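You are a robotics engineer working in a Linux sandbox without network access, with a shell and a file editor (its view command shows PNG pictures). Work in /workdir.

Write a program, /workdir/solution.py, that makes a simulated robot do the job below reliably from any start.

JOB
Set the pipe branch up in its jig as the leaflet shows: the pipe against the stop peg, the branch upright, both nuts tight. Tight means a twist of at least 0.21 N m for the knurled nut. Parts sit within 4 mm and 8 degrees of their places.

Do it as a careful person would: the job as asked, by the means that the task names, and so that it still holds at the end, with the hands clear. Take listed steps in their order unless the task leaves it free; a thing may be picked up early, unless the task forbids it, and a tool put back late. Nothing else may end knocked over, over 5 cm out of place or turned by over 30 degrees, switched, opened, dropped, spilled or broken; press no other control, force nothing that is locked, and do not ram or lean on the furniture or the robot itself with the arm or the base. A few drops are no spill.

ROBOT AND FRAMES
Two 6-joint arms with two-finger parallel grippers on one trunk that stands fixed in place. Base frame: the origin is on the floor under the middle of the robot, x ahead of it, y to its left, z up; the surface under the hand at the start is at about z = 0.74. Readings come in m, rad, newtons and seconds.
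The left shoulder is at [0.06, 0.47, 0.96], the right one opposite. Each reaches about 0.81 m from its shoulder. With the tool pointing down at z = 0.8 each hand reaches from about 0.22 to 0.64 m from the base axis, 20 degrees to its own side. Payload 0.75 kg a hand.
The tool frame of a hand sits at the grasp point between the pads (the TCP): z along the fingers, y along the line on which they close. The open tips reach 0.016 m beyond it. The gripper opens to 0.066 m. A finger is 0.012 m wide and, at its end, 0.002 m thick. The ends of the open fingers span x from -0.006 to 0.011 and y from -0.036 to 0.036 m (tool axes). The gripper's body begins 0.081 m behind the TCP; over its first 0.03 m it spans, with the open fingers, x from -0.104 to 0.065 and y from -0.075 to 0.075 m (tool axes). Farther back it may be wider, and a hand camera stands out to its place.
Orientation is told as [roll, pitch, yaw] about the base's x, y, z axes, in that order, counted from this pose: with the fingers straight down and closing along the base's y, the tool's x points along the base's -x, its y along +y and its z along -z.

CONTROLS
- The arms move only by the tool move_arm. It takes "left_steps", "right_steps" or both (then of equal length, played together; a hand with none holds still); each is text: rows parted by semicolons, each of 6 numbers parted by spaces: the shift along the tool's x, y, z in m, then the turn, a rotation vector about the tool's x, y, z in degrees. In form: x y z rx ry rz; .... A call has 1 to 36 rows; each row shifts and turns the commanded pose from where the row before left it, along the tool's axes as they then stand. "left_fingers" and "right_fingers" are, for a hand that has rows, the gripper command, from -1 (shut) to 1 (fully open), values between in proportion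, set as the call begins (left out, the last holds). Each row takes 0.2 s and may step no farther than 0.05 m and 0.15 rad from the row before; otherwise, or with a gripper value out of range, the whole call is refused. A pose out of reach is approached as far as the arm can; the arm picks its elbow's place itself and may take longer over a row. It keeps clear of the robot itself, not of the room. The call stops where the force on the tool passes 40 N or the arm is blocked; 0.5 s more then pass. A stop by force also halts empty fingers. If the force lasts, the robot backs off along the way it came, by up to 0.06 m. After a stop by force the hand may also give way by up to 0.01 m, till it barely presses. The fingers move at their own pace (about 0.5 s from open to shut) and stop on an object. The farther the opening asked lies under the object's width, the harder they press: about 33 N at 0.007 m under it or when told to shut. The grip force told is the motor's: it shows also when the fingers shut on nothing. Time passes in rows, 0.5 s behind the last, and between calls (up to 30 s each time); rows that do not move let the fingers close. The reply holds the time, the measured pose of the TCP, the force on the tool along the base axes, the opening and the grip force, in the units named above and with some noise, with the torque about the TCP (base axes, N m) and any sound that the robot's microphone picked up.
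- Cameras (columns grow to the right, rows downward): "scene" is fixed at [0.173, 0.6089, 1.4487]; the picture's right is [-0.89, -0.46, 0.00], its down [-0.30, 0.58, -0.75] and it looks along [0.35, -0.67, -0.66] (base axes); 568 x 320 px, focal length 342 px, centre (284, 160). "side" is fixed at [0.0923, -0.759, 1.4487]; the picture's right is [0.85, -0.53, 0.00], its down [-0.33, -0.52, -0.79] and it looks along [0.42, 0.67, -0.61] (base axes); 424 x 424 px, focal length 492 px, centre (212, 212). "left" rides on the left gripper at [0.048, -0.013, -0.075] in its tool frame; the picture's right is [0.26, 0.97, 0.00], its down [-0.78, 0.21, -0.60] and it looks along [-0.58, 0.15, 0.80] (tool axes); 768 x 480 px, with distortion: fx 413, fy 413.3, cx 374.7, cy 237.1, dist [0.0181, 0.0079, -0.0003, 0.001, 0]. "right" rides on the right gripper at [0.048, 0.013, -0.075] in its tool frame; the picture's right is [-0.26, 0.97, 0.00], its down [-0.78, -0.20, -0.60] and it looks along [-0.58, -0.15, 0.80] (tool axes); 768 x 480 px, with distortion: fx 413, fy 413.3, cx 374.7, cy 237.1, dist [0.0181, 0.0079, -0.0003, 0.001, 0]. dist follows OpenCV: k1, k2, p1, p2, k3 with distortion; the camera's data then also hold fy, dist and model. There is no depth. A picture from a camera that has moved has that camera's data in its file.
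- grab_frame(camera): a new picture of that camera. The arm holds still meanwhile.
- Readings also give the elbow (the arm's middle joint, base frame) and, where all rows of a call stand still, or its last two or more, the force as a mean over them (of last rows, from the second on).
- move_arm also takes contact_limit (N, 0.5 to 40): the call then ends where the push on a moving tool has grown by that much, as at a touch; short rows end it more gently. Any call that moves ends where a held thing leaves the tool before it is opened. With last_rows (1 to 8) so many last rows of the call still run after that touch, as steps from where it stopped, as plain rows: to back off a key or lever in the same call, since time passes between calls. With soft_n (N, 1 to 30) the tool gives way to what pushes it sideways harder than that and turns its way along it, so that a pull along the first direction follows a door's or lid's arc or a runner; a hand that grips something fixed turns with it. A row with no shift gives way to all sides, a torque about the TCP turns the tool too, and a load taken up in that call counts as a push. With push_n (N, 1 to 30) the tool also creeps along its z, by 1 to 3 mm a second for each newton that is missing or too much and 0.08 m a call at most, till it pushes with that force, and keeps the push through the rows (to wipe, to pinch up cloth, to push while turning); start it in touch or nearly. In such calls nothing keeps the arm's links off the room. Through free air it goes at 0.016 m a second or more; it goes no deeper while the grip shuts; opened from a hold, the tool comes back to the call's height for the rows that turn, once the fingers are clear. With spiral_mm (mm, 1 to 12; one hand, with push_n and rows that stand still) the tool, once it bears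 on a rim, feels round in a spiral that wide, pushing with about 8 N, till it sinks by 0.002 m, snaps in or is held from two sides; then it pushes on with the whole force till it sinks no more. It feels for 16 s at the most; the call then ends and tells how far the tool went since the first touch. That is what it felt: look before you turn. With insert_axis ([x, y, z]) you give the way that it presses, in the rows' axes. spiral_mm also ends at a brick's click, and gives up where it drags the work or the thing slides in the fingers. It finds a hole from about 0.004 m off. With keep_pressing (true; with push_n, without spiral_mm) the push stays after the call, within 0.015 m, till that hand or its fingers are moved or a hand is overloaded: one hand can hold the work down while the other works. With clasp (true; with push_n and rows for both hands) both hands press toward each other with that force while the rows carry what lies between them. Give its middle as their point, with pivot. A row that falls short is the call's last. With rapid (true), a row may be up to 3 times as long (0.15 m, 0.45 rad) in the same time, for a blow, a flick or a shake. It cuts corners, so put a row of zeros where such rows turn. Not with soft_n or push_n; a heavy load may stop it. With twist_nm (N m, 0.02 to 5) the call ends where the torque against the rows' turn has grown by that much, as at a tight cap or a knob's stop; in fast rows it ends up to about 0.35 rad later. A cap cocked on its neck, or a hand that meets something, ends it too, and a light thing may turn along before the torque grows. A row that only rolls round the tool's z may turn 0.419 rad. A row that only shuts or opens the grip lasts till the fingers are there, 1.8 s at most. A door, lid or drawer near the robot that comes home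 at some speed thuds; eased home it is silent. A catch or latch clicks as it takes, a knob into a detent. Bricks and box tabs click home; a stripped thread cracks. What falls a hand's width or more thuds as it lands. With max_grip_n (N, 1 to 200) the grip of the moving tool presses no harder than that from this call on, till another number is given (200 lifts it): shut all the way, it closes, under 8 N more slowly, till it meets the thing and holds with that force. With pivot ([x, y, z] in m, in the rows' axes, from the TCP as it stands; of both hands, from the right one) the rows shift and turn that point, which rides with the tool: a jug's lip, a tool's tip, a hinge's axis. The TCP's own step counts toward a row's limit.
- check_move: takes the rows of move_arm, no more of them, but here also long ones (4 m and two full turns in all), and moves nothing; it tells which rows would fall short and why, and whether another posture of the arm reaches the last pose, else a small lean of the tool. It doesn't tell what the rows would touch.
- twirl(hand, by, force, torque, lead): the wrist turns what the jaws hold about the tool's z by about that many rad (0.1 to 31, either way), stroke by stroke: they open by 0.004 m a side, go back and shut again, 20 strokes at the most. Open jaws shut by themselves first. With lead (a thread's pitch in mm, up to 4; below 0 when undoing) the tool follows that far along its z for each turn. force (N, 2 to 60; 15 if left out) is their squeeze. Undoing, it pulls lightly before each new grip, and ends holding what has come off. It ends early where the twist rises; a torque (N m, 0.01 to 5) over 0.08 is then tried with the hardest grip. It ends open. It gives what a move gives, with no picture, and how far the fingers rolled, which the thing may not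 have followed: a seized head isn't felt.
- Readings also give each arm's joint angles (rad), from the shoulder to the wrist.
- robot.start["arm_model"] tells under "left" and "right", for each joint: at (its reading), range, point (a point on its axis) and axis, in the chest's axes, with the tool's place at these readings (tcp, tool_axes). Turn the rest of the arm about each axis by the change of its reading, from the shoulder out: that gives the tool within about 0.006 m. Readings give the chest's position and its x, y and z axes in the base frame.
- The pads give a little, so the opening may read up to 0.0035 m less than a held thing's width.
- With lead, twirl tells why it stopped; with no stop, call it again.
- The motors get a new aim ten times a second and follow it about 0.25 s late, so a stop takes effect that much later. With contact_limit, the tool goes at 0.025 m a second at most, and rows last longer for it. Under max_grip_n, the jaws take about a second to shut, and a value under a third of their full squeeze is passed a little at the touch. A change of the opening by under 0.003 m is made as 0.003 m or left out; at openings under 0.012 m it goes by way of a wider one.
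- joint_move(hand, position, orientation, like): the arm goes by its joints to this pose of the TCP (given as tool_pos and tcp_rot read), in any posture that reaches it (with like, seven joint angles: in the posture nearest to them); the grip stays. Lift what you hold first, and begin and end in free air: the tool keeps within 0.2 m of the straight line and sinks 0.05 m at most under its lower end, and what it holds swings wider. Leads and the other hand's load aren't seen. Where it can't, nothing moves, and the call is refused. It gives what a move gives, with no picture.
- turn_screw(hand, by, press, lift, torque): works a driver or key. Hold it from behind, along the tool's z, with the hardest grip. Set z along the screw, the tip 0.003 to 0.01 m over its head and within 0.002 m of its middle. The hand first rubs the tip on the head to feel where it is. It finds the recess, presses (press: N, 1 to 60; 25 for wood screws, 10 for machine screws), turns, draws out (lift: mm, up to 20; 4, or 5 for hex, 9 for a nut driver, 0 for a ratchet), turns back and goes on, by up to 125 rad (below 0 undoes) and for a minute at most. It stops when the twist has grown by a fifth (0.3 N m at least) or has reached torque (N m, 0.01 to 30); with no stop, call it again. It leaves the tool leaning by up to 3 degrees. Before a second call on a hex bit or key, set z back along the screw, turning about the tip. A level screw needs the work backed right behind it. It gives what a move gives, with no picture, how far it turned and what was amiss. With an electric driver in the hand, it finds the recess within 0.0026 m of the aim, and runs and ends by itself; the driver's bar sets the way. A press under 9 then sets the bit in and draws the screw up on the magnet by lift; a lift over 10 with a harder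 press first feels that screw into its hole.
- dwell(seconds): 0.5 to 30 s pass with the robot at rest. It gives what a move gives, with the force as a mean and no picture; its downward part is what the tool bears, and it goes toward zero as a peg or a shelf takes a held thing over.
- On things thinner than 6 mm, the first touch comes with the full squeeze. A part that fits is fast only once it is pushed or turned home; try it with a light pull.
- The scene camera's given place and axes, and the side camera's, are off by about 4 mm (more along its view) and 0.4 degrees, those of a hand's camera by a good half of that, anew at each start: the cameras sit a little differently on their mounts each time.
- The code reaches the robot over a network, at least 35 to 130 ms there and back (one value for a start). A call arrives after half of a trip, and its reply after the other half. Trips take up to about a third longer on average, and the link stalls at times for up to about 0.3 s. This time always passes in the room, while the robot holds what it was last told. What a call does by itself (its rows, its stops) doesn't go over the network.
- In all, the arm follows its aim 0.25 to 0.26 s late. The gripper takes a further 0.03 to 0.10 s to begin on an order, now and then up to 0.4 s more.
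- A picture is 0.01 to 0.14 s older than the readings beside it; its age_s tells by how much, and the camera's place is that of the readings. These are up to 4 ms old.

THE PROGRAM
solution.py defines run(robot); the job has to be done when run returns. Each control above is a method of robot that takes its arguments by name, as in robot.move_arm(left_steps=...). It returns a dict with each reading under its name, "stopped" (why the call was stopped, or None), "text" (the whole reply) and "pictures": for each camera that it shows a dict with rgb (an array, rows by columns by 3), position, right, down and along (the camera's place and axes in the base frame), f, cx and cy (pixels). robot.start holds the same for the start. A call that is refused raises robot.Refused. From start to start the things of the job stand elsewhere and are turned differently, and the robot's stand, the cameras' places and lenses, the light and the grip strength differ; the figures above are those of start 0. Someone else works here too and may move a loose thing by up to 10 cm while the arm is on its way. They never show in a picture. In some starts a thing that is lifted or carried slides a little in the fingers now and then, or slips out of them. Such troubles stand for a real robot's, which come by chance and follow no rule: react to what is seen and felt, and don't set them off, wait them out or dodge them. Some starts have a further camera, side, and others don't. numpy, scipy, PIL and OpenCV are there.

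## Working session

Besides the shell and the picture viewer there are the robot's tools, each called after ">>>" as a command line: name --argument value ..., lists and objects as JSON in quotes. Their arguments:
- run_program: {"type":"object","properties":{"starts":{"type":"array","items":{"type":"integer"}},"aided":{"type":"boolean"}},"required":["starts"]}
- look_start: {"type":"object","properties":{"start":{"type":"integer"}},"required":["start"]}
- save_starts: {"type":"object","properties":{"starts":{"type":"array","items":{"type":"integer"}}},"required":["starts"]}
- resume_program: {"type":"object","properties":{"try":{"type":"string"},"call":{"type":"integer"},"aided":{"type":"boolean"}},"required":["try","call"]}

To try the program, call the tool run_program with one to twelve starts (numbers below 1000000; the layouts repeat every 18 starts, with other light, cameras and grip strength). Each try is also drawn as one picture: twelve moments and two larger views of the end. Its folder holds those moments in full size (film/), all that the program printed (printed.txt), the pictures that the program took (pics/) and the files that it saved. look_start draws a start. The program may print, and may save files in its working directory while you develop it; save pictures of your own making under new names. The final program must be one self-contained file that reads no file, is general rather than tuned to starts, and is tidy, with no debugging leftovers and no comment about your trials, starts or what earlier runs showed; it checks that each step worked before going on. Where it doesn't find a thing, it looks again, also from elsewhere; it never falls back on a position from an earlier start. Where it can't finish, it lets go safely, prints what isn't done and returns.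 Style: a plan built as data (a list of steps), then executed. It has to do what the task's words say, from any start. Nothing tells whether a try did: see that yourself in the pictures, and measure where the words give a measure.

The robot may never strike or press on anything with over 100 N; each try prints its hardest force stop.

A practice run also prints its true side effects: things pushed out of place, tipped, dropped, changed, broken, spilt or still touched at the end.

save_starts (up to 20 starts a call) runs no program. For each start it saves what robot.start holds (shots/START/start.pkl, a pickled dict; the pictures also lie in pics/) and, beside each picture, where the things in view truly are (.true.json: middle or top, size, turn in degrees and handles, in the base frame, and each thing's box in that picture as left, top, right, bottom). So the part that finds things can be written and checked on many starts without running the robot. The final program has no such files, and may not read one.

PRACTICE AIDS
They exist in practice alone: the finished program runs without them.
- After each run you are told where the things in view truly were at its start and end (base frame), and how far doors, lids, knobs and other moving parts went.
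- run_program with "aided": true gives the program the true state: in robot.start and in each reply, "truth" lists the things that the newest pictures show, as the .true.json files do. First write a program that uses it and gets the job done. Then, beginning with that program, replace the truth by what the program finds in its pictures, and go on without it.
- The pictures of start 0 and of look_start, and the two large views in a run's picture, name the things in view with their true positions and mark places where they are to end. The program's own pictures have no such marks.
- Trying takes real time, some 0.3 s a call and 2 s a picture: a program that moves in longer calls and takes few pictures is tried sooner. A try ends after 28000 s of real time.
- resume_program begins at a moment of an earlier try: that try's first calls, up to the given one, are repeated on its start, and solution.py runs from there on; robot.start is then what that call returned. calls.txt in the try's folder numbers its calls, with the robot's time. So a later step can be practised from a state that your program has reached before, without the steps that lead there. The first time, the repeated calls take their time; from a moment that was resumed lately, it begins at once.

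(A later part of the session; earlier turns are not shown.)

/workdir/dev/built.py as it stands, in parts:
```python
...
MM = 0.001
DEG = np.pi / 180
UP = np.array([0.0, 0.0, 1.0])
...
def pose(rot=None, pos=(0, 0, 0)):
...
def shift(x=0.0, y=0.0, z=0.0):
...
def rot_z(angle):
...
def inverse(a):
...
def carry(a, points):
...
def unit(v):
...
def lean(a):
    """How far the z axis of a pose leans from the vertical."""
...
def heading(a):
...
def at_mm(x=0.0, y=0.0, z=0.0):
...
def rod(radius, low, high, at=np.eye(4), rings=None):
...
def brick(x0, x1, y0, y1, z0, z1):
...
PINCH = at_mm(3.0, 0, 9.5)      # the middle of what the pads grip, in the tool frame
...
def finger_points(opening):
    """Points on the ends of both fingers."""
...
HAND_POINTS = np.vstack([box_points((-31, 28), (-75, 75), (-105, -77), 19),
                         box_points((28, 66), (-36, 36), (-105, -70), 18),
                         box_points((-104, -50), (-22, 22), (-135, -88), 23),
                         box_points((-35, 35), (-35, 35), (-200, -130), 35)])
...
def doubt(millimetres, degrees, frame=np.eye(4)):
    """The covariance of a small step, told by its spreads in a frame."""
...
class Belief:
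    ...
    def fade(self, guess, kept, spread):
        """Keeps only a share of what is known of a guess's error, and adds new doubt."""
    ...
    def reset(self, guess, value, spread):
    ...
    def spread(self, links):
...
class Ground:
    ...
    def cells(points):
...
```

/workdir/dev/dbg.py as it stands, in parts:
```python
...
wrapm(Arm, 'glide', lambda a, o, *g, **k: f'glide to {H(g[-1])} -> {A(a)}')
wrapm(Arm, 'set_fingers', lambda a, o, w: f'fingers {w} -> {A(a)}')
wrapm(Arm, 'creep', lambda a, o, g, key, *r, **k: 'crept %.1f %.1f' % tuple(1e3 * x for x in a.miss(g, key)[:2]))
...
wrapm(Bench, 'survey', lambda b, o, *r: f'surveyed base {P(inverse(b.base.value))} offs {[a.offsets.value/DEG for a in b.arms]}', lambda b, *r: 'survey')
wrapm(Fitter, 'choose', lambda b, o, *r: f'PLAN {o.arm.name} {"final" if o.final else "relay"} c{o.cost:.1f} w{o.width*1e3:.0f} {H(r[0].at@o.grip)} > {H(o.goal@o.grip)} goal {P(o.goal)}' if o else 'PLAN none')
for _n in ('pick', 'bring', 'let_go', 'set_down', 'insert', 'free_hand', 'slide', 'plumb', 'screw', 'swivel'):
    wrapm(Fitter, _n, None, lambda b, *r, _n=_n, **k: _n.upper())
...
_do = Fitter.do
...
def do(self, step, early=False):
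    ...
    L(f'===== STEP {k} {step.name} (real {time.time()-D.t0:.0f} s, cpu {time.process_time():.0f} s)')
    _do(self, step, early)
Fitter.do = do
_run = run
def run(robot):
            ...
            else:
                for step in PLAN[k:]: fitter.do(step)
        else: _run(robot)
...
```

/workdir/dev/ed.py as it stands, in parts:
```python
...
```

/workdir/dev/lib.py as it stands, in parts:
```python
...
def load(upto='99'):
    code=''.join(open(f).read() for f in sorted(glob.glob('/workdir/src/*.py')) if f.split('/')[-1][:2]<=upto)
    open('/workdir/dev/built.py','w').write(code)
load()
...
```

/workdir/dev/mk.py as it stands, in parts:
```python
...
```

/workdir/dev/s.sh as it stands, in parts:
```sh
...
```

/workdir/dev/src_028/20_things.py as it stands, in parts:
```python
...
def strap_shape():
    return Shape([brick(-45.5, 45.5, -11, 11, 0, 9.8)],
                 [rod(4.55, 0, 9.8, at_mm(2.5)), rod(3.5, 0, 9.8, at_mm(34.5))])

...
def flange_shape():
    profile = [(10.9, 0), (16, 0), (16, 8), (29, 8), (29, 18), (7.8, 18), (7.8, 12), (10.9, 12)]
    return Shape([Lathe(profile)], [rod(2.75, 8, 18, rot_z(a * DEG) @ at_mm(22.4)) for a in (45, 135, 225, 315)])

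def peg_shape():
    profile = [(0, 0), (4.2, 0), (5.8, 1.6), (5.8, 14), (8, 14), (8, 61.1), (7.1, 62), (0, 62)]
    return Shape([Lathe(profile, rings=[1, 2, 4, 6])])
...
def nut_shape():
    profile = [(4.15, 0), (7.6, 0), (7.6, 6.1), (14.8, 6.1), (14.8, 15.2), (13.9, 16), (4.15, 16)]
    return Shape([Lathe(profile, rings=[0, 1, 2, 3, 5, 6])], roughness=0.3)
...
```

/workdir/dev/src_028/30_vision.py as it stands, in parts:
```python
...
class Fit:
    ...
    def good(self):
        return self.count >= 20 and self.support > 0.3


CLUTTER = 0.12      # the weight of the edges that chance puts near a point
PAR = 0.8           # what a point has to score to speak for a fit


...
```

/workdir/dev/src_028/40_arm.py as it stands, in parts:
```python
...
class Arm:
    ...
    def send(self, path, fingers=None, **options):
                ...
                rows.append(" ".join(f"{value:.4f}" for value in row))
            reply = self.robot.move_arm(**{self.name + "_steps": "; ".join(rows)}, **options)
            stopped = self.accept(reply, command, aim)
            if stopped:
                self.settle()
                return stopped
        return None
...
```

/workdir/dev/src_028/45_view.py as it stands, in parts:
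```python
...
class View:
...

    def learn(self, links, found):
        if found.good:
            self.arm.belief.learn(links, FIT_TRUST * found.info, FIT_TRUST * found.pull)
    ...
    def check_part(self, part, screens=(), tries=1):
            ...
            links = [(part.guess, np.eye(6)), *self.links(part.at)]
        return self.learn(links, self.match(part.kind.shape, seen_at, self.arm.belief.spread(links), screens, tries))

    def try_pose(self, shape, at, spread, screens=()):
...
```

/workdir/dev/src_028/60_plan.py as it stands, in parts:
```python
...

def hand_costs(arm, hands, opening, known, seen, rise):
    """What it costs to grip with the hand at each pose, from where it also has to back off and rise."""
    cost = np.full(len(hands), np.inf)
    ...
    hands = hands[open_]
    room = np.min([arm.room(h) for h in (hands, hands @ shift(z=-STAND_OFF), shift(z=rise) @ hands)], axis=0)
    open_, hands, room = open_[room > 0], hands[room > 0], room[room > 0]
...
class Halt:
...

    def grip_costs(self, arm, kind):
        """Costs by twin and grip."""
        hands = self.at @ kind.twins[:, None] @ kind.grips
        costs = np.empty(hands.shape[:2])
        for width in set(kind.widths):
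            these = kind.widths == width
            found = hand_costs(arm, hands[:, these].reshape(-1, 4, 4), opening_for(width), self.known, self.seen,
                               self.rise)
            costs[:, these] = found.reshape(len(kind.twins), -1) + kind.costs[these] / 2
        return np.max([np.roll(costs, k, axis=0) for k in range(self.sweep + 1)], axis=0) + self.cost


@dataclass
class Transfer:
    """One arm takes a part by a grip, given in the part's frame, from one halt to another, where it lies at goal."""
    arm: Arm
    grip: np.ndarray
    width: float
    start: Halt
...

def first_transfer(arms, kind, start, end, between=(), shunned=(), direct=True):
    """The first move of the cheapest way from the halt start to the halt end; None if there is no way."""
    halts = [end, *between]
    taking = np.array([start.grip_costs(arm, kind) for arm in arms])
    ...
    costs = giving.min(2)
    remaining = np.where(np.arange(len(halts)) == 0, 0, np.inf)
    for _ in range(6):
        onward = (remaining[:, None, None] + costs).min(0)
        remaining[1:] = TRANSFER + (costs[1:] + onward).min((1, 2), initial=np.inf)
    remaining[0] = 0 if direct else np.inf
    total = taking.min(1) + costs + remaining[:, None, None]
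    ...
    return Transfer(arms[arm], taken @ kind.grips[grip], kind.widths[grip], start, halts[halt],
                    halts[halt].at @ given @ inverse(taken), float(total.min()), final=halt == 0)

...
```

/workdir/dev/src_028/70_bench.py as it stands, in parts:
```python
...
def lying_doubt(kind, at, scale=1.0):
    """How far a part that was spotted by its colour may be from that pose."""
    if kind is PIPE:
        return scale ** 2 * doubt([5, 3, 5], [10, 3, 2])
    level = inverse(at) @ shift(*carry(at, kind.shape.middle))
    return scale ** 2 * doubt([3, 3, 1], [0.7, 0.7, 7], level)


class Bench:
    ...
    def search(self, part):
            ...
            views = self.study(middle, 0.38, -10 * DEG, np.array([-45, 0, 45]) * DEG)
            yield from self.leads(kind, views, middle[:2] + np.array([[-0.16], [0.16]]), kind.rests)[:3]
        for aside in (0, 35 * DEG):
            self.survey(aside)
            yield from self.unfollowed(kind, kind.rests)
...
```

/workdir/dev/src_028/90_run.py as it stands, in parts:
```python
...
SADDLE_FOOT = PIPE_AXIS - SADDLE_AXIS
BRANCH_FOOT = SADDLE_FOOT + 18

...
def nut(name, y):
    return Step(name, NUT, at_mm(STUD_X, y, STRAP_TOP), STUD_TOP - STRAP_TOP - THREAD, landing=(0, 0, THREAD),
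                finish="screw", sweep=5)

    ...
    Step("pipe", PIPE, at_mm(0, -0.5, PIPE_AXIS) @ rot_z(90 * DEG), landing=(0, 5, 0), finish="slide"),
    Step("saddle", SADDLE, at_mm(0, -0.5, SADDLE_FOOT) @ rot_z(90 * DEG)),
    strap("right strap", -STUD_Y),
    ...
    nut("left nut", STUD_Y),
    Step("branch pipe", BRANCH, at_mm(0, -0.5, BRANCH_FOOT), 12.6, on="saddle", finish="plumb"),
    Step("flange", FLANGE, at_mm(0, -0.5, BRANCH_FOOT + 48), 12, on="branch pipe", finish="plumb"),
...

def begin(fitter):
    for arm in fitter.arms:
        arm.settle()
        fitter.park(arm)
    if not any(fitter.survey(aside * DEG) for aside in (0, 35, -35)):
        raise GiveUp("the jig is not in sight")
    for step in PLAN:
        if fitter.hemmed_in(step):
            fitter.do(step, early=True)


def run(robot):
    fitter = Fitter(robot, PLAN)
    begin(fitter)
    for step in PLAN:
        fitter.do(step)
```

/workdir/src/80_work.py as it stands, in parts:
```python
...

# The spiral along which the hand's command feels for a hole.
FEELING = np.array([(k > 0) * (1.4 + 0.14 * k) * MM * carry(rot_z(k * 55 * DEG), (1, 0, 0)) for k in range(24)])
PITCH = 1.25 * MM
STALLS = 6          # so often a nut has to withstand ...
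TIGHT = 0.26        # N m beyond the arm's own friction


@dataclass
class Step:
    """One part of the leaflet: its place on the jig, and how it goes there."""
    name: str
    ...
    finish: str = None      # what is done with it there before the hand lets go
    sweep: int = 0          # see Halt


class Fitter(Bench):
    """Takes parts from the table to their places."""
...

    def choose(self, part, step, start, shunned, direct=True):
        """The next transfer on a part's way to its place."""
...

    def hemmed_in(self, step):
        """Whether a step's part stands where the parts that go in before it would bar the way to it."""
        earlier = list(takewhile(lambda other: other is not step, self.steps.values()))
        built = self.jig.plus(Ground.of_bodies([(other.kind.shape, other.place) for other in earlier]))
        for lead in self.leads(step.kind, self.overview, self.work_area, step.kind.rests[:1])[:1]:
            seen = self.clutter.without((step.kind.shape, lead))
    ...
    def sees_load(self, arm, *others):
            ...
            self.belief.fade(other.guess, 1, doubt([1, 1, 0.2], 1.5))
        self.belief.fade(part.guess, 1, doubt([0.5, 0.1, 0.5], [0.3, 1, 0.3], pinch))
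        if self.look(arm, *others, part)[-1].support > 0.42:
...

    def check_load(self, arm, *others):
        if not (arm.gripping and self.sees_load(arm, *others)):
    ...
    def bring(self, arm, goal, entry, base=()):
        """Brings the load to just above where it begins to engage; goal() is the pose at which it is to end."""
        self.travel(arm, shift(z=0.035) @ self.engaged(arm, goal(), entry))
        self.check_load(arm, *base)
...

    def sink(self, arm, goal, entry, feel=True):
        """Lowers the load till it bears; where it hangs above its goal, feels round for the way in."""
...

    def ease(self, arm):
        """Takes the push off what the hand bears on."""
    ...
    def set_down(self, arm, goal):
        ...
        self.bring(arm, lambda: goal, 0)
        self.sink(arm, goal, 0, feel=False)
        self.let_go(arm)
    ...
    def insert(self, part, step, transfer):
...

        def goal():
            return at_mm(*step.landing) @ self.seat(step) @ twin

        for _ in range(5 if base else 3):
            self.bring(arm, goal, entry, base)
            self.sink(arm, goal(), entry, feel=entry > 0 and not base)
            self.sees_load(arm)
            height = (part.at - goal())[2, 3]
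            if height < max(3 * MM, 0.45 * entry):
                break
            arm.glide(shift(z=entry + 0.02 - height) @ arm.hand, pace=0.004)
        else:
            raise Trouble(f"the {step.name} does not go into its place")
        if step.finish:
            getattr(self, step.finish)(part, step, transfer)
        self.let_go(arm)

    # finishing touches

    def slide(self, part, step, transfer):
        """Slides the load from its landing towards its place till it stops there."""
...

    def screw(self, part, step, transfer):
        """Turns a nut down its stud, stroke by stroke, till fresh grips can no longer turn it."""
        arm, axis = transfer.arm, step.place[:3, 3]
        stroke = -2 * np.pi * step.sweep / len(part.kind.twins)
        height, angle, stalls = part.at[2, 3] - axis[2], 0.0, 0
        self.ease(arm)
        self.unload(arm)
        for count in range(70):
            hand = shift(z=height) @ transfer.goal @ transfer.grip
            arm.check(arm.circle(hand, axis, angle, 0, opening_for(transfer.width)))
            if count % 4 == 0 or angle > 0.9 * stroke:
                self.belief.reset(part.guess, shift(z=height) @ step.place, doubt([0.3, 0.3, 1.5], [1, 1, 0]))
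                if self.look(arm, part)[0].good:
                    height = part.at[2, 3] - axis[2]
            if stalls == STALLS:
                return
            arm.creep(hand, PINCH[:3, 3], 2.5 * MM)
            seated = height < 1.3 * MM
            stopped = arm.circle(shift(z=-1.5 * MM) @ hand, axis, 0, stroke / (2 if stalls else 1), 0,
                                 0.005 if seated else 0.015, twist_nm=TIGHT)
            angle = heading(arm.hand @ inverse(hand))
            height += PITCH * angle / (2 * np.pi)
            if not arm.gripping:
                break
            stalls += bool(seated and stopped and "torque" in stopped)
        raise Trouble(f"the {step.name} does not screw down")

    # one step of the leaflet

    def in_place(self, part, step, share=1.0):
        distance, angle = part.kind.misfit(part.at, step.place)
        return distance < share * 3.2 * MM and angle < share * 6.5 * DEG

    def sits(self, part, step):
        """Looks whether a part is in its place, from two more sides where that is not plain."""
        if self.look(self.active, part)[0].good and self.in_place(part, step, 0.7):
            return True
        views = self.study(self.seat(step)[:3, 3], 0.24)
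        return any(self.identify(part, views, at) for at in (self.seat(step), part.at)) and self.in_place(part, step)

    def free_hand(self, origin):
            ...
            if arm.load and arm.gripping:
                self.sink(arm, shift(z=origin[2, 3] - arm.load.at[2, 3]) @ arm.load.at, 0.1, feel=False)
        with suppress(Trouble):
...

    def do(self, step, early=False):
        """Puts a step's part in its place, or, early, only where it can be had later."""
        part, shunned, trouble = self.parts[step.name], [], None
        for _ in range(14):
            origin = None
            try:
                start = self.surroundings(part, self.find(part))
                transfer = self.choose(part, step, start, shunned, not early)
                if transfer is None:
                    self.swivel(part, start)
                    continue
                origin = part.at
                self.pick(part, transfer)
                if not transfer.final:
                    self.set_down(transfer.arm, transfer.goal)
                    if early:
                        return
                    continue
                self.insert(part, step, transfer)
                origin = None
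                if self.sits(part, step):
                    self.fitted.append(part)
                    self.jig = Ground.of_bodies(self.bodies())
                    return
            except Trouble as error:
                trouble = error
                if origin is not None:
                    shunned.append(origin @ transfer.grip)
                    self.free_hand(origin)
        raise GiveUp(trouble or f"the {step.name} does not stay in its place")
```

```bash
cd /workdir; cat > /tmp/e1.py <<'EOF'
import sys; sys.path.insert(0,'/workdir/dev')
from ed import *
T='src/20_things.py'
sub(T,"[(4.15, 0), (7.6, 0), (7.6, 6.1), (14.8, 6.1), (14.8, 15.2), (13.9, 16), (4.15, 16)]","[(4.22, 0), (7.7, 0), (7.7, 6.25), (15.05, 6.25), (15.05, 15.3), (14.05, 16.15), (4.22, 16.15)]")
sub(T,"(5.8, 14), (8, 14), (8, 61.1), (7.1, 62), (0, 62)]","(5.8, 14.2), (7.96, 14.2), (7.96, 61), (7.06, 61.9), (0, 61.9)]")
sub(T,"brick(-45.5, 45.5, -11, 11, 0, 9.8)","brick(-45.2, 45.2, -10.9, 10.9, 0, 9.7)")
sub(T,"[rod(4.55, 0, 9.8, at_mm(2.5)), rod(3.5, 0, 9.8, at_mm(34.5))]","[rod(4.55, 0, 9.7, at_mm(2.5)), rod(3.5, 0, 9.7, at_mm(34.4))]")
sub(T,"(29, 8), (29, 18)","(28.85, 8), (28.85, 18)")
sub(T,"rod(2.75, 8, 18, rot_z(a * DEG) @ at_mm(22.4))","rod(2.8, 8, 18, rot_z(a * DEG) @ at_mm(22.25))")

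P='src/60_plan.py'
sub(P,'''def hand_costs(arm, hands, opening, known, seen, rise):
    """What it costs to grip with the hand at each pose, from where it also has to back off and rise."""''','''def hand_costs(arm, hands, opening, known, seen, rise, back=STAND_OFF):
    """What it costs to grip with the hand at each pose, from where it also has to rise and back off."""''')
sub(P,"hands @ shift(z=-STAND_OFF), shift","hands @ shift(z=-back), shift")
cut(P,"    def grip_costs(self","@dataclass\nclass Transfer",'''    def grip_costs(self, arm, kind):
        """Costs by twin and grip."""
        hands = self.at @ kind.twins[:, None] @ kind.grips

        def costs(*clearances):
            out = np.empty(hands.shape[:2])
            for width in set(kind.widths):
                these = kind.widths == width
                out[:, these] = hand_costs(arm, hands[:, these].reshape(-1, 4, 4), opening_for(width), self.known,
                                           self.seen, *clearances).reshape(len(hands), -1)
            return out

        turning = costs(0.01, 0) if self.sweep else None
        worst = np.max([costs(self.rise)] + [np.roll(turning, k + 1, axis=0) for k in range(self.sweep)], axis=0)
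        return worst + kind.costs / 2 + self.cost


''')
sub(P,'''def first_transfer(arms, kind, start, end, between=(), shunned=(), direct=True):
    """The first move of the cheapest way from the halt start to the halt end; None if there is no way."""
    halts = [end, *between]''','''def first_transfer(arms, kind, start, ends, between=(), shunned=(), direct=True):
    """The first move of the cheapest way from the halt start to one of the halts ends; None if there is no way."""
    halts, count = [*ends, *between], len(ends)''')
sub(P,"np.arange(len(halts)) == 0, 0","np.arange(len(halts)) < count, 0")
sub(P,"remaining[1:] = TRANSFER + (costs[1:] + onward)","remaining[count:] = TRANSFER + (costs[count:] + onward)")
sub(P,"remaining[0] = 0 if","remaining[:count] = 0 if")
sub(P,"final=halt == 0","final=halt < count")

A='src/40_arm.py'
sub(A,'''            reply = self.robot.move_arm(**{self.name + "_steps": "; ".join(rows)}, **options)
''','''            try:
                reply = self.robot.move_arm(**{self.name + "_steps": "; ".join(rows)}, **options)
            except self.robot.Refused as refusal:
                return str(refusal)
''')

V='src/45_view.py'
sub(V,'''    def learn(self, links, found):
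        if found.good:''','''    def learn(self, links, found, plainly=False):
        if found.plain if plainly else found.good:''')
sub(V,'''        return self.learn(links, self.match(part.kind.shape, seen_at, self.arm.belief.spread(links), screens, tries))
''','''        found = self.match(part.kind.shape, seen_at, self.arm.belief.spread(links), screens, tries)
        return self.learn(links, found, plainly=part is self.arm.load)
''')
sub('src/30_vision.py','''        return self.count >= 20 and self.support > 0.3
''','''        return self.count >= 20 and self.support > 0.3

    @property
    def plain(self):
        return self.count >= 20 and self.support > 0.4
''')

B='src/70_bench.py'
sub(B,'''    level = inverse(at) @ shift(*carry(at, kind.shape.middle))
''','''    level = inverse(at) @ shift(*carry(at, kind.shape.middle))
    if carry(at, kind.shape.skin)[:, 2].min() > 8 * MM:
        return scale ** 2 * doubt(3, [5, 5, 7], level)
''')
sub(B,'''    """How far a part that was spotted by its colour may be from that pose."""''','''    """How far a part that was spotted by its colour may be from that pose; off the table it may also lean."""''')
sub(B,'''            yield from self.leads(kind, views, middle[:2] + np.array([[-0.16], [0.16]]), kind.rests)[:3]
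''','''            yield from self.leads(kind, views, middle[:2] + np.array([[-0.16], [0.16]]), kind.rests)[:3]
            yield from self.leads(kind, views, JIG.box[:, :2], at_mm(z=PLATE_TOP) @ kind.rests)[:2]
''')

W='src/80_work.py'
cut(W,"# The spiral along","@dataclass\nclass Step",'''PITCH = 1.25 * MM
TIGHT = 0.26        # the twist in N m, beyond the arm's own friction, that a nut has to withstand ...
STALLS = 3          # ... under so many fresh grips
# How far a held part may have slid in the fingers, in mm and degrees: hardly, a little, a long way.
SLIDES = [([0.5, 0.1, 0.5], [0.3, 1, 0.3]), ([3, 0.3, 3], [2, 6, 2]), ([8, 0.4, 8], [3, 16, 3])]


''')
sub(W,"    sweep: int = 0          # see Halt\n","    sweeps: tuple = (0,)    # see Halt; the longest first\n")
cut(W,"    def choose(self","    def hemmed_in",'''    def destinations(self, part, step):
        rise, seen = (step.entry + step.landing[2]) * MM + 0.03, self.clutter.without(part.body)
        return [Halt(self.seat(step), self.jig, seen, rise, sweep, rank) for rank, sweep in enumerate(step.sweeps)]

    def choose(self, part, step, start, shunned, direct=True):
        """The next transfer on a part's way to its place."""
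        ends = self.destinations(part, step)
        transfer = first_transfer(self.arms, part.kind, start, ends, (), shunned, direct)
        if transfer is None or transfer.cost > TRANSFER + 1:
            between = self.resting_places(step, start.seen)
            transfer = first_transfer(self.arms, part.kind, start, ends, between, shunned, direct)
        return transfer

''')
cut(W,"        self.belief.fade(part.guess, 1, doubt([0.5, 0.1, 0.5]","    def check_load",'''        for millimetres, degrees in (*SLIDES, SLIDES[-1]):
            self.belief.fade(part.guess, 1, doubt(millimetres, degrees, pinch))
            if self.look(arm, *others, part)[-1].plain:
                return True
        return False

''')
sub(W,"shift(z=0.035) @ self.engaged(arm, goal(), entry))","shift(z=0.03) @ self.engaged(arm, goal(), entry))")
cut(W,"    def sink(self","    def ease(self",'''    def sink(self, arm, goal, entry, firmly=False):
        """Lowers the load till it bears; where it hangs above its goal, stirs it to find the way in."""
        shifts, stirs = 3 * firmly, [2, 3, 4, 5][:2 + 2 * firmly]
        for _ in range(60):
            foot, height = arm.load.guess.value[:3, 3], (arm.load.at - goal)[2, 3]
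            aside, _, turns = arm.miss(self.engaged(arm, goal, entry), foot)
            guided, bearing = height < entry - 2.5 * MM, arm.force[2] > LIGHT
            if not arm.gripping or height < -6 * MM or (bearing and height < 2 * MM):
                return
            if guided and arm.force[2] < (FIRM if firmly else 1.5 * LIGHT):
                arm.push(foot, -np.clip(height, 2 * MM, 4 * MM) * UP, ALL_JOINTS)
            elif not guided and not bearing:
                arm.inch(0.7 * turns * (aside > 0.7 * MM) + arm.dip(2 * MM))
            elif not guided and shifts and aside > 0.5 * MM:
                shifts -= 1
                arm.inch(turns)
            elif stirs and (guided or firmly):
                arm.stir(foot, stirs.pop(0) * MM)
            else:
                return
            if arm.force[2] > 1.5 * LIGHT and (arm.load.at - goal)[2, 3] > 2 * MM:
                self.sees_load(arm)

''')
sub(W,"self.sink(arm, goal, 0, feel=False)","self.sink(arm, goal, 0)")
cut(W,"        def goal():\n","    # finishing touches",'''        def goal():
            sight = unit((arm.hand @ arm.mount.value)[:3, 2] * [1, 1, 0])
            return shift(*farther * MM * sight) @ at_mm(*step.landing) @ self.seat(step) @ twin

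        # A single camera errs most along its line of sight, so later tries aim a little to either side on it.
        for farther in (0, 0, 0.8, -0.8, 1.5, -1.5):
            self.bring(arm, goal, entry, base)
            self.sink(arm, goal(), entry, firmly=entry > 0 and not base)
            self.check_load(arm)
            height = (part.at - goal())[2, 3]
            if height < np.clip(0.4 * entry, 3 * MM, 6 * MM):
                break
            arm.glide(shift(z=entry + 0.02 - height) @ arm.hand, pace=0.004)
        else:
            raise Trouble(f"the {step.name} does not go into its place")
        if step.finish:
            getattr(self, step.finish)(part, step, transfer)
        self.let_go(arm)

''')
cut(W,"    def screw(self","    # one step of the leaflet",'''    def screw(self, part, step, transfer):
        """Turns a nut down its stud, stroke by stroke, till fresh grips can no longer turn it."""
        arm, axis = transfer.arm, step.place[:3, 3]
        stroke = -2 * np.pi * transfer.end.sweep / len(part.kind.twins)
        height, angle, stalls, running = part.at[2, 3] - axis[2], 0.0, 0, []
        self.ease(arm)
        self.unload(arm)
        for count in range(int(14 * MM / PITCH * 2 * np.pi / -stroke)):
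            hand = shift(z=height) @ transfer.goal @ transfer.grip
            arm.check(arm.circle(hand, axis, angle, 0, opening_for(transfer.width)))
            if count % 4 == 0 or angle > 0.9 * stroke:
                self.belief.reset(part.guess, shift(z=height) @ step.place, doubt([0.3, 0.3, 1.5], [1, 1, 0]))
                if self.look(arm, part)[0].good:
                    height = max(part.at[2, 3] - axis[2], 0)
            if stalls == STALLS:
                return
            arm.creep(hand, PINCH[:3, 3], 2.5 * MM)
            seated = height < 1.5 * MM
            stopped = arm.circle(shift(z=-1.5 * MM) @ hand, axis, 0, max(stroke, -0.6) if stalls else stroke, 0,
                                 0.005 if seated else 0.015, twist_nm=TIGHT)
            if not arm.gripping:
                break
            angle = heading(arm.hand @ inverse(hand))
            height = max(height + PITCH * angle / (2 * np.pi), 0)
            running += [] if stopped else [arm.moment[2]]
            stalls += seated and ("torque" in stopped if stopped else running[-1] > np.median(running) + 0.85 * TIGHT)
        raise Trouble(f"the {step.name} does not screw down")

    def threaded(self, part, step):
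        """Whether a nut has caught its thread."""
        off = (part.at - step.place)[:3, 3]
        return step.finish == "screw" and np.hypot(*off[:2]) < 3 * MM and abs(off[2]) < (step.landing[2] + 3) * MM

    def screw_on(self, part, step, shunned):
        """Takes a fresh hold of a nut that is on its thread, and goes on screwing."""
        ends = self.destinations(part, step)
        transfer = first_transfer(self.arms, part.kind, ends[-1], ends, (), shunned)
        if transfer is None:
            raise Trouble(f"no hand can turn the {step.name}")
        arm = transfer.arm
        hand = shift(z=(part.at - step.place)[2, 3]) @ transfer.goal @ transfer.grip
        self.travel(arm, hand @ shift(z=-STAND_OFF), opening_for(transfer.width))
        self.glance(arm, part)
        arm.width = transfer.width
        arm.glide(hand @ shift(z=-0.012), pace=0.008)
        self.screw(part, step, transfer)
        self.let_go(arm)

''')
sub(W,", 0.1, feel=False)",", 0)")
cut(W,"    def do(self",None,'''    def do(self, step, early=False):
        """Puts a step's part in its place, or, early, only where it can be had later."""
        part, shunned, trouble = self.parts[step.name], [], None
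        for _ in range(14):
            origin = None
            try:
                start = self.surroundings(part, self.find(part))
                if self.threaded(part, step):
                    origin = part.at
                    self.screw_on(part, step, shunned)
                else:
                    transfer = self.choose(part, step, start, shunned, not early)
                    if transfer is None:
                        self.swivel(part, start)
                        continue
                    origin = part.at
                    try:
                        self.pick(part, transfer)
                        if transfer.final:
                            self.insert(part, step, transfer)
                        else:
                            self.set_down(transfer.arm, transfer.goal)
                    except Trouble:
                        shunned.append(origin @ transfer.grip)
                        raise
                    if early:
                        return
                    if not transfer.final:
                        continue
                origin = None
                if self.sits(part, step):
                    self.fitted.append(part)
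                    self.jig = Ground.of_bodies(self.bodies())
                    return
            except Trouble as error:
                trouble = error
                if origin is not None:
                    self.free_hand(origin)
        raise GiveUp(trouble or f"the {step.name} does not stay in its place")
''')
R='src/90_run.py'
sub(R,'finish="screw", sweep=5)','finish="screw", sweeps=(5, 4, 3, 2))')
sub(R,'SADDLE_FOOT) @ rot_z(90 * DEG)),','SADDLE_FOOT) @ rot_z(90 * DEG), 9, on="pipe"),')
sub(R,"BRANCH_FOOT = SADDLE_FOOT + 18","BRANCH_FOOT = SADDLE_FOOT + 17")
sub(R,"BRANCH_FOOT), 12.6,","BRANCH_FOOT), 13.6,")
EOF
python /tmp/e1.py; python dev/mk.py; cd dev; export OMP_NUM_THREADS=1; ls /tmp/bench*; (timeout 560 python t8.py 4 1 17 & timeout 560 python t8.py 5 15 12; wait)
```

```text
2105 lines
/tmp/bench0.pkl
/tmp/bench1.pkl
/tmp/bench10.pkl
/tmp/bench11.pkl
/tmp/bench12.pkl
/tmp/bench13.pkl
/tmp/bench14.pkl
/tmp/bench15.pkl
/tmp/bench16.pkl
/tmp/bench17.pkl
/tmp/bench2.pkl
/tmp/bench3.pkl
/tmp/bench4.pkl
/tmp/bench5.pkl
/tmp/bench6.pkl
/tmp/bench7.pkl
/tmp/bench8.pkl
/tmp/bench9.pkl
5 []  vee 1/4  vee 0  peg 4  pipe 4  saddle 1  strap 4/4  strap 7  nut 5/6  nut 1  branch 1  flange 1
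15 []  vee 0/0  vee 2  peg 4  pipe 13  saddle 0  strap 0/1  strap 7  nut 0/3  nut 3  branch 2  flange 3
4 []  vee 2/1  vee 8  peg 4  pipe 3  saddle 0  strap (r0.657 rel-85 push37 tilt39 c-8)(r0.668 rel-57 push37 tilt39 c-7)12/(r0.667 rel57 push37 tilt39 c-7)4  strap (r0.657 rel-85 push37 tilt39 c-8)(r0.668 rel-57 push37 tilt39 c-7)10  nut 5/5  nut 1  branch 2  flange 1
12 []  vee 0/1  vee 6  peg 5  pipe 10  saddle 3  strap 1/1  strap 6  nut 3/5  nut 1  branch 1  flange 1
1 []  vee 0/1  vee 7  peg 5  pipe 1  saddle 0  strap 10/1  strap 13  nut 1/1  nut 3  branch 2  flange 5
17 []  vee 0/1  vee 6  peg 3  pipe 4  saddle 0  strap 2/3  strap 6  nut 3/3  nut 0  branch 0  flange 0
```

```bash
cd /workdir; cat > /tmp/e2.py <<'EOF'
import sys; sys.path.insert(0,'/workdir/dev')
from ed import *
W='src/80_work.py'
sub(W,'''        ends = self.destinations(part, step)
        transfer = first_transfer(self.arms, part.kind, start, ends, (), shunned, direct)
''','''        rise, seen = (step.entry + step.landing[2]) * MM + 0.03, self.clutter.without(part.body)
        ends = [Halt(self.seat(step), self.jig, seen, rise, sweep, rank) for rank, sweep in enumerate(step.sweeps)]
        if self.threaded(part, step):
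            return first_transfer(self.arms, part.kind, ends[-1], ends)
        transfer = first_transfer(self.arms, part.kind, start, ends, (), shunned, direct)
''')
cut(W,"    def destinations(self","    def choose(self","")
cut(W,"    def screw_on(self","        arm = transfer.arm\n        hand = shift(z=(part.at",'''    def screw_on(self, part, step, transfer):
        """Takes a fresh hold of a nut that is on its thread, and goes on screwing."""
''')
cut(W,"    def do(self",None,'''    def advance(self, part, step, shunned, early):
        """Takes a part one stage on its way; tells whether that was the last."""
        start = self.surroundings(part, self.find(part))
        transfer = self.choose(part, step, start, shunned, not early)
        if transfer is None:
            self.swivel(part, start)
            return False
        origin = part.at
        try:
            if self.threaded(part, step):
                self.screw_on(part, step, transfer)
            elif transfer.final:
                self.pick(part, transfer)
                self.insert(part, step, transfer)
            else:
                self.pick(part, transfer)
                self.set_down(transfer.arm, transfer.goal)
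        except Trouble:
            shunned.append(origin @ transfer.grip)
            self.free_hand(origin)
            raise
        return early or transfer.final

    def do(self, step, early=False):
        """Puts a step's part in its place, or, early, only where it can be had later."""
        part, shunned, trouble = self.parts[step.name], [], f"the {step.name} does not stay in its place"
        for _ in range(14):
            try:
                if not self.advance(part, step, shunned, early):
                    continue
                if early:
                    return
                if self.sits(part, step):
                    self.fitted.append(part)
                    self.jig = Ground.of_bodies(self.bodies())
                    return
            except Trouble as error:
                trouble = error
        raise GiveUp(trouble)

    def review(self):
        """Looks the work over; returns the names of the steps whose parts are not in their places."""
        fitted = {name: part for name, part in self.parts.items() if part in self.fitted}
        views = self.study(PIPE_AXIS * MM * UP, 0.33) if fitted else []
        for part in fitted.values():
            self.belief.fade(part.guess, 1, doubt(1.5, 2))
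            for view in views:
                view.resume().check_part(part, self.bodies(but=part), 2)
        return [name for name, step in self.steps.items()
                if name not in fitted or not self.in_place(fitted[name], step, 1.2)]

    def withdraw(self):
        """Takes both hands clear of the work."""
        for arm, _ in product(self.arms, range(3)):
            with suppress(Trouble):
                self.park(arm)
''')
sub(W,'''        for arm, _ in product(self.arms, range(3)):
            with suppress(Trouble):
                self.park(arm)
''','''        for arm in self.arms:
            for _ in range(3):
                with suppress(Trouble):
                    self.park(arm)
                    break
''')
R='src/90_run.py'
cut(R,"def begin(",None,'''def begin(fitter):
    """Finds the jig, and frees the parts that the work would hem in."""
    for arm in fitter.arms:
        arm.settle()
    fitter.withdraw()
    if not any(fitter.survey(aside * DEG) for aside in (0, 35, -35)):
        raise GiveUp("the jig is not in sight")
    for step in PLAN:
        if fitter.hemmed_in(step):
            with suppress(GiveUp):
                fitter.do(step, early=True)


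def run(robot):
    fitter = Fitter(robot, PLAN)
    try:
        begin(fitter)
        for step in PLAN:
            fitter.do(step)
    except GiveUp as reason:
        print(f"Stopped: {reason}.")
    missing = fitter.review()
    fitter.withdraw()
    print(f"Not done: {', '.join(missing)}." if missing else "The pipe branch is set up in its jig.")
''')
D='dev/dbg.py'
sub(D,"'screw', 'swivel')","'screw', 'screw_on', 'swivel')")
sub(D,"f'PLAN {o.arm.name} {\"final\" if o.final else \"relay\"} c{o.cost:.1f}","f'PLAN {o.arm.name} {\"final\" if o.final else \"relay\"}{o.end.sweep or \"\"} c{o.cost:.1f}")
sub(D,"OX = {","wrapm(Fitter, 'review', lambda b, o: f'REVIEW {o} ' + ' '.join('%.1f/%.1f' % (p.kind.misfit(p.at, b.steps[n].place)[0]*1e3, p.kind.misfit(p.at, b.steps[n].place)[1]/DEG) for n, p in b.parts.items() if p in b.fitted))\nOX = {")
sub(D,"f'fingers {w} -> {A(a)}'","f'fingers {w} grip {D.reply[a.name+\"_finger_force\"]} -> {A(a)}'")
sub(D,"                for step in PLAN[k:]: fitter.do(step)","                fitter.steps = {s.name: s for s in PLAN}\n                for step in PLAN[k:]: fitter.do(step)\n                fitter.review(); fitter.withdraw()")
sub(D,"    _do(self, step, early)\n","    try: _do(self, step, early)\n    finally: D.limit = D.n + 40\n")
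EOF
python /tmp/e2.py; sed -i "s/|stir'/|REVIEW|SCREW_ON'/" dev/s.sh; python dev/mk.py dev/dbg.py BUDGET=450; cat > dev/t10.py <<'EOF'
"""t10.py RUN k : plan from a saved state"""
import sys,os,types
os.chdir('/tmp')
src=open('/workdir/solution.py').read()
exec(src)
class R: start=None;Refused=Exception
f,k,n=restore(f'/workdir/runs/{sys.argv[1]}/state{sys.argv[2]}.pkl',R());D.fitter=f
f.steps={s.name:s for s in PLAN};step=PLAN[k];part=f.parts[step.name]
print(P(inverse(f.base.value)))
for lead in f.leads(step.kind,f.overview,f.work_area,step.kind.rests[:1],f.claimed)[:2]:
    part.guess.value=lead
    t=f.choose(part,step,Halt(lead,f.jig,f.clutter.without(part.body)),[])
    print(P(lead),t and (t.arm.name,t.final,t.cost,t.end.sweep,H(t.goal@t.grip)))
rise=(step.entry + step.landing[2]) * MM + 0.03
for s in step.sweeps:
    h=Halt(f.seat(step),f.jig,f.clutter,rise,s)
    print(s,[h.grip_costs(a,step.kind).min() for a in f.arms])
EOF
OMP_NUM_THREADS=1 python dev/t10.py 028_start4 7
```

```text
2278 lines
[514.9  43.2 736. ] h0.3 l0.4
[ 56.6 274.    0. ] h0.0 l0.0 ('left', np.True_, 6.317753240628151, 2, '[ 36.1 -60.  101.6] tilt45 roll0')
[ 56.9 273.6   0. ] h0.0 l0.0 ('left', np.True_, 6.317445205128481, 2, '[ 36.1 -60.  101.6] tilt45 roll0')
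5 [np.float64(inf), np.float64(inf)]
4 [np.float64(inf), np.float64(inf)]
3 [np.float64(3.588345639938959), np.float64(inf)]
2 [np.float64(0.7224453667198434), np.float64(1.7397574629474835)]
```

```bash
cd /workdir; cat >> dev/t10.py <<'EOF'
np.set_printoptions(precision=1,linewidth=220)
for a in f.arms:
  kind=step.kind;hands=f.seat(step)@kind.twins[:,None]@kind.grips
  for cl in ((rise,),(0.01,0)):
    c=hand_costs(a,hands.reshape(-1,4,4),opening_for(.03),f.jig,f.clutter,*cl).reshape(24,-1)
    room=a.room(hands)
    print(a.name,cl)
    for g in np.flatnonzero(np.isfinite(c).any(0)):
        if g>=48: print('%3d'%g,H(hands[0,g])[-14:],' '.join('%d:%.1f'%(t,c[t,g]) for t in range(24) if np.isfinite(c[t,g])),'| reach',np.flatnonzero(room[:,g]>0))
EOF
OMP_NUM_THREADS=1 python dev/t10.py 028_start4 7 | tail -n +8
```

```text
right (0.04849999999999999,)
 65 ] tilt52 roll0 0:2.0 1:1.9 2:3.0 | reach [ 0  1  2  4  5  6 23]
 66 ] tilt45 roll0 0:1.5 1:1.4 2:1.4 | reach [0 1 2 3 4 5 6]
 67 ] tilt38 roll0 0:1.4 1:1.0 2:0.9 | reach [0 1 2 3 4 5 6]
 68 ] tilt30 roll0 1:1.0 2:0.6 3:0.6 | reach [1 2 3 4 5]
 76 ] tilt30 roll0 13:1.0 14:1.4 | reach [12 13 14 16 17]
 77 ] tilt38 roll0 12:1.3 13:1.2 14:1.3 | reach [12 13 14 16 17 18]
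 78 ] tilt45 roll0 12:1.6 13:1.6 14:1.8 | reach [12 13 14 15 16 17 18]
 79 ] tilt52 roll0 11:3.6 12:2.0 13:2.0 14:3.2 | reach [11 12 13 14 16 17 18]
right (0.01, 0)
 65 ] tilt52 roll0 0:2.0 1:1.9 2:3.0 23:3.6 | reach [ 0  1  2  4  5  6 23]
 66 ] tilt45 roll0 0:1.5 1:1.4 2:1.4 | reach [0 1 2 3 4 5 6]
 67 ] tilt38 roll0 0:1.2 1:1.0 2:0.9 | reach [0 1 2 3 4 5 6]
 68 ] tilt30 roll0 1:0.7 2:0.6 3:0.6 | reach [1 2 3 4 5]
 69 ] tilt22 roll0 3:1.9 | reach [2 3]
 75 ] tilt22 roll0 14:1.6 16:2.0 | reach [14 16]
 76 ] tilt30 roll0 12:2.6 13:0.9 14:1.3 | reach [12 13 14 16 17]
 77 ] tilt38 roll0 12:1.3 13:1.2 14:1.3 | reach [12 13 14 16 17 18]
 78 ] tilt45 roll0 12:1.6 13:1.6 14:1.8 | reach [12 13 14 15 16 17 18]
 79 ] tilt52 roll0 11:3.6 12:2.0 13:2.0 14:3.2 | reach [11 12 13 14 16 17 18]
left (0.04849999999999999,)
 65 ] tilt52 roll0 0:2.9 22:2.9 23:1.9 | reach [ 0 18 19 20 22 23]
 66 ] tilt45 roll0 21:1.9 22:1.4 23:1.5 | reach [19 20 21 22 23]
 67 ] tilt38 roll0 21:0.9 22:1.0 23:2.5 | reach [19 20 21 22 23]
 77 ] tilt38 roll0 10:1.3 11:1.9 | reach [ 7  8 10 11]
 78 ] tilt45 roll0 10:1.6 11:1.6 | reach [ 6  7  8 10 11 12]
 79 ] tilt52 roll0 10:2.4 11:2.0 12:2.9 | reach [ 6  7  8 10 11 12]
left (0.01, 0)
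 65 ] tilt52 roll0 0:2.9 22:2.8 23:1.9 | reach [ 0 18 19 20 22 23]
 66 ] tilt45 roll0 21:1.7 22:1.4 23:1.5 | reach [19 20 21 22 23]
 67 ] tilt38 roll0 21:0.9 22:1.0 23:1.5 | reach [19 20 21 22 23]
 68 ] tilt30 roll0 21:1.9 | reach [21]
 76 ] tilt30 roll0 10:2.1 | reach [ 8 10]
 77 ] tilt38 roll0 10:1.3 11:1.6 | reach [ 7  8 10 11]
 78 ] tilt45 roll0 10:1.6 11:1.6 12:3.5 | reach [ 6  7  8 10 11 12]
 79 ] tilt52 roll0 10:2.4 11:2.0 12:2.9 | reach [ 6  7  8 10 11 12]
```

```bash
cd /workdir; cat >> dev/t10.py <<'EOF'
print('XXX')
for g in (66,68):
 for t in (2,3,4,5,6):
  h=hands[t,g];pts=carry(h,finger_points(opening_for(.03)));d=f.jig.wider(3*MM)[Ground.cells(pts)]-pts[:,2];i=d.argmax()
  pb=carry(h,HAND_POINTS);db=f.jig.wider(9*MM)[Ground.cells(pb)]-pb[:,2];j=db.argmax()
  print(g,t,'finger',round(d[i]*1e3,1),pts[i]*1e3,finger_points(opening_for(.03))[i]*1e3,'body',round(db[j]*1e3,1),pb[j]*1e3)
for p in f.fitted: print(p.kind.name,P(p.at))
EOF
OMP_NUM_THREADS=1 python dev/t10.py 028_start4 7 | sed -n '/XXX/,$p'
```

```text
XXX
66 2 finger -6.7 [ 18.4 -44.   96.3] [11.9 22.7  8. ] body -59.6 [ -24.8 -120.1  131.2]
66 3 finger -1.0 [ 51.7 -75.6  92.4] [  9.5 -22.   16. ] body -52.6 [ -23.7 -130.   122.2]
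66 4 finger -0.7 [ 56.9 -72.   92.4] [  9.5 -24.   16. ] body -53.8 [ -11.5 -128.1  131.2]
66 5 finger -0.6 [ 59.3 -66.2  92.4] [  9.5 -24.   16. ] body -60.9 [  -8.5 -143.1  122.2]
66 6 finger -0.6 [ 60.1 -60.   92.4] [  9.5 -24.   16. ] body -67.9 [   0.1 -142.8  131.2]
68 2 finger -7.8 [ 56.2 -76.1  99.5] [ -4. -24.  16.] body -72.4 [  -8.5 -127.4  151.6]
68 3 finger -3.1 [ 18.9 -46.1  92.7] [ 9.5 22.  16. ] body -69.9 [ -17.7 -124.   145.3]
68 4 finger -1.1 [ 54.  -73.1  92.7] [  9.5 -22.   16. ] body -67.9 [ -11.8 -128.6  145.3]
68 5 finger -0.8 [ 58.7 -68.5  92.7] [  9.5 -24.   16. ] body -72.4 [  -3.4 -124.3  151.6]
68 6 finger -0.9 [ 60.1 -62.4  92.7] [  9.5 -24.   16. ] body -72.4 [   0.1 -132.4  151.6]
vee block [ -0.8 -97.6  17.2] h0.1 l0.5
vee block [-0.6 98.2 16.3] h0.2 l0.9
stop peg [   0.9 -129.2    1.3] h-60.1 l0.5
pipe [ 0.1 -1.6 58.1] h90.1 l0.1
saddle [ 0.2 -1.3 70.5] h90.1 l0.2
strap [ 34.7 -59.6  80.7] h-1.8 l2.6
strap [33.9 59.8 78.6] h-0.2 l1.3
```

```bash
cd /workdir; grep -h -E "SITS" runs/028_start*/log.txt | grep strap | sed -E 's/ +/ /g' | cut -c1-150; dev/s.sh 028_start4 5 | head -20
```

```text
 377 543.8 SITS True [ 33.9 -60.3 78.7] h-0.2 l1.4 | truth clamp strap [ 33. -60. 84.] err [ 1. -0.3 -0.4] yaw -90.0 tilt 0
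 438 642.3 SITS True [33.5 60.6 78.6] h-0.2 l1.9 | truth clamp strap [33. 61. 84.] err [ 0.3 -0.5 -0.5] yaw -90.0 tilt 0
 384 566.1 SITS True [ 33. -60.9 77.7] h0.3 l1.1 | truth clamp strap [ 33. -61. 84.] err [ 0. 0.1 -1.4] yaw -90.0 tilt 0
 451 664.1 SITS True [35.1 59.7 78. ] h0.4 l0.5 | truth clamp strap [34. 60. 84.] err [ 1.2 -0.3 -1.1] yaw -90.0 tilt 0
 352 518.6 SITS True [ 34.7 -59.6 80.7] h-1.8 l2.6 | truth clamp strap [ 34. -59. 84.] err [ 0.5 -0.6 1.6] yaw -92.0 tilt 0
 456 675.8 SITS True [33.9 59.8 78.6] h-0.2 l1.3 | truth clamp strap [33. 60. 84.] err [ 1. -0.3 -0.5] yaw -90.0 tilt 0
 409 629.0 SITS True [ 33.2 -59.4 78.3] h0.1 l0.5 | truth clamp strap [ 34. -60. 84.] err [-0.9 0.6 -0.8] yaw -90.0 tilt 0
 448 689.8 SITS True [33.9 60.6 79.7] h-0.3 l0.9 | truth clamp strap [34. 60. 84.] err [-0.1 0.6 0.6] yaw -90.0 tilt 0
 314 458.9 SITS True [ 34.3 -60.2 79.1] h0.1 l1.6 | truth clamp strap [ 34. -60. 84.] err [ 0.3 -0. -0. ] yaw -90.0 tilt 0
 381 552.9 SITS True [35.3 59.8 78.2] h0.2 l0.5 | truth clamp strap [34. 60. 84.] err [ 1.3 -0.2 -0.9] yaw -90.0 tilt 0
#### 028_start4
286 STEP 5 right strap
291 PLAN none
303 PLAN right final c4.0 w22 [133.1 -217.9 8.9] tilt38 roll-0 > [11.7 -60. 89.8] tilt38 roll0
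345 SUNK [3.5 1.8 0.6] Fz 18.1
352 SITS True [34.7 -59.6 80.7] h-1.8 l2.6 T[34. -59. 84.] yaw -92.0 tilt 0
352 STEP 6 left strap
356 PLAN none
370 PLAN none
384 PLAN right relay c10.1 w22 [199.6 -456. 8.7] tilt31 roll1 > [-120. -102. 11.] tilt30 roll0
414 SUNK [0.2 1.7 0.7] Fz 7.8
422 PLAN left final c1.2 w22 [-119.8 -70.7 9.3] tilt15 roll0 > [25.6 60. 88.3] tilt15 roll0
451 SUNK [0.4 -0.9 -0.6] Fz 8.1
456 SITS True [33.9 59.8 78.6] h-0.2 l1.3 T[33. 60. 84.] yaw -90.0 tilt 0
456 STEP 7 right nut
460 PLAN none
460 !! swivel: no hand can take the nut to its place
464 PLAN none
464 !! swivel: no hand can take the nut to its place
468 PLAN none
```

```bash
cd /workdir; cat > /tmp/e3.py <<'EOF'
import sys; sys.path.insert(0,'/workdir/dev')
from ed import *
W='src/80_work.py'
sub(W,'''        earlier = list(takewhile(lambda other: other is not step, self.steps.values()))
        built = self.jig.plus(Ground.of_bodies([(other.kind.shape, other.place) for other in earlier]))
''','''        built = self.jig.plus(built_up(takewhile(lambda other: other is not step, self.steps.values())))
''')
sub(W,"self.jig = Ground.of_bodies(self.bodies())","self.jig = self.jig.plus(built_up([step]))")
sub(W,'''class Fitter(Bench):''','''def built_up(steps):
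    return Ground.of_bodies([(step.kind.shape, step.place) for step in steps])


class Fitter(Bench):''')
EOF
python /tmp/e3.py; python dev/mk.py dev/dbg.py BUDGET=450
```

```text
2281 lines
```

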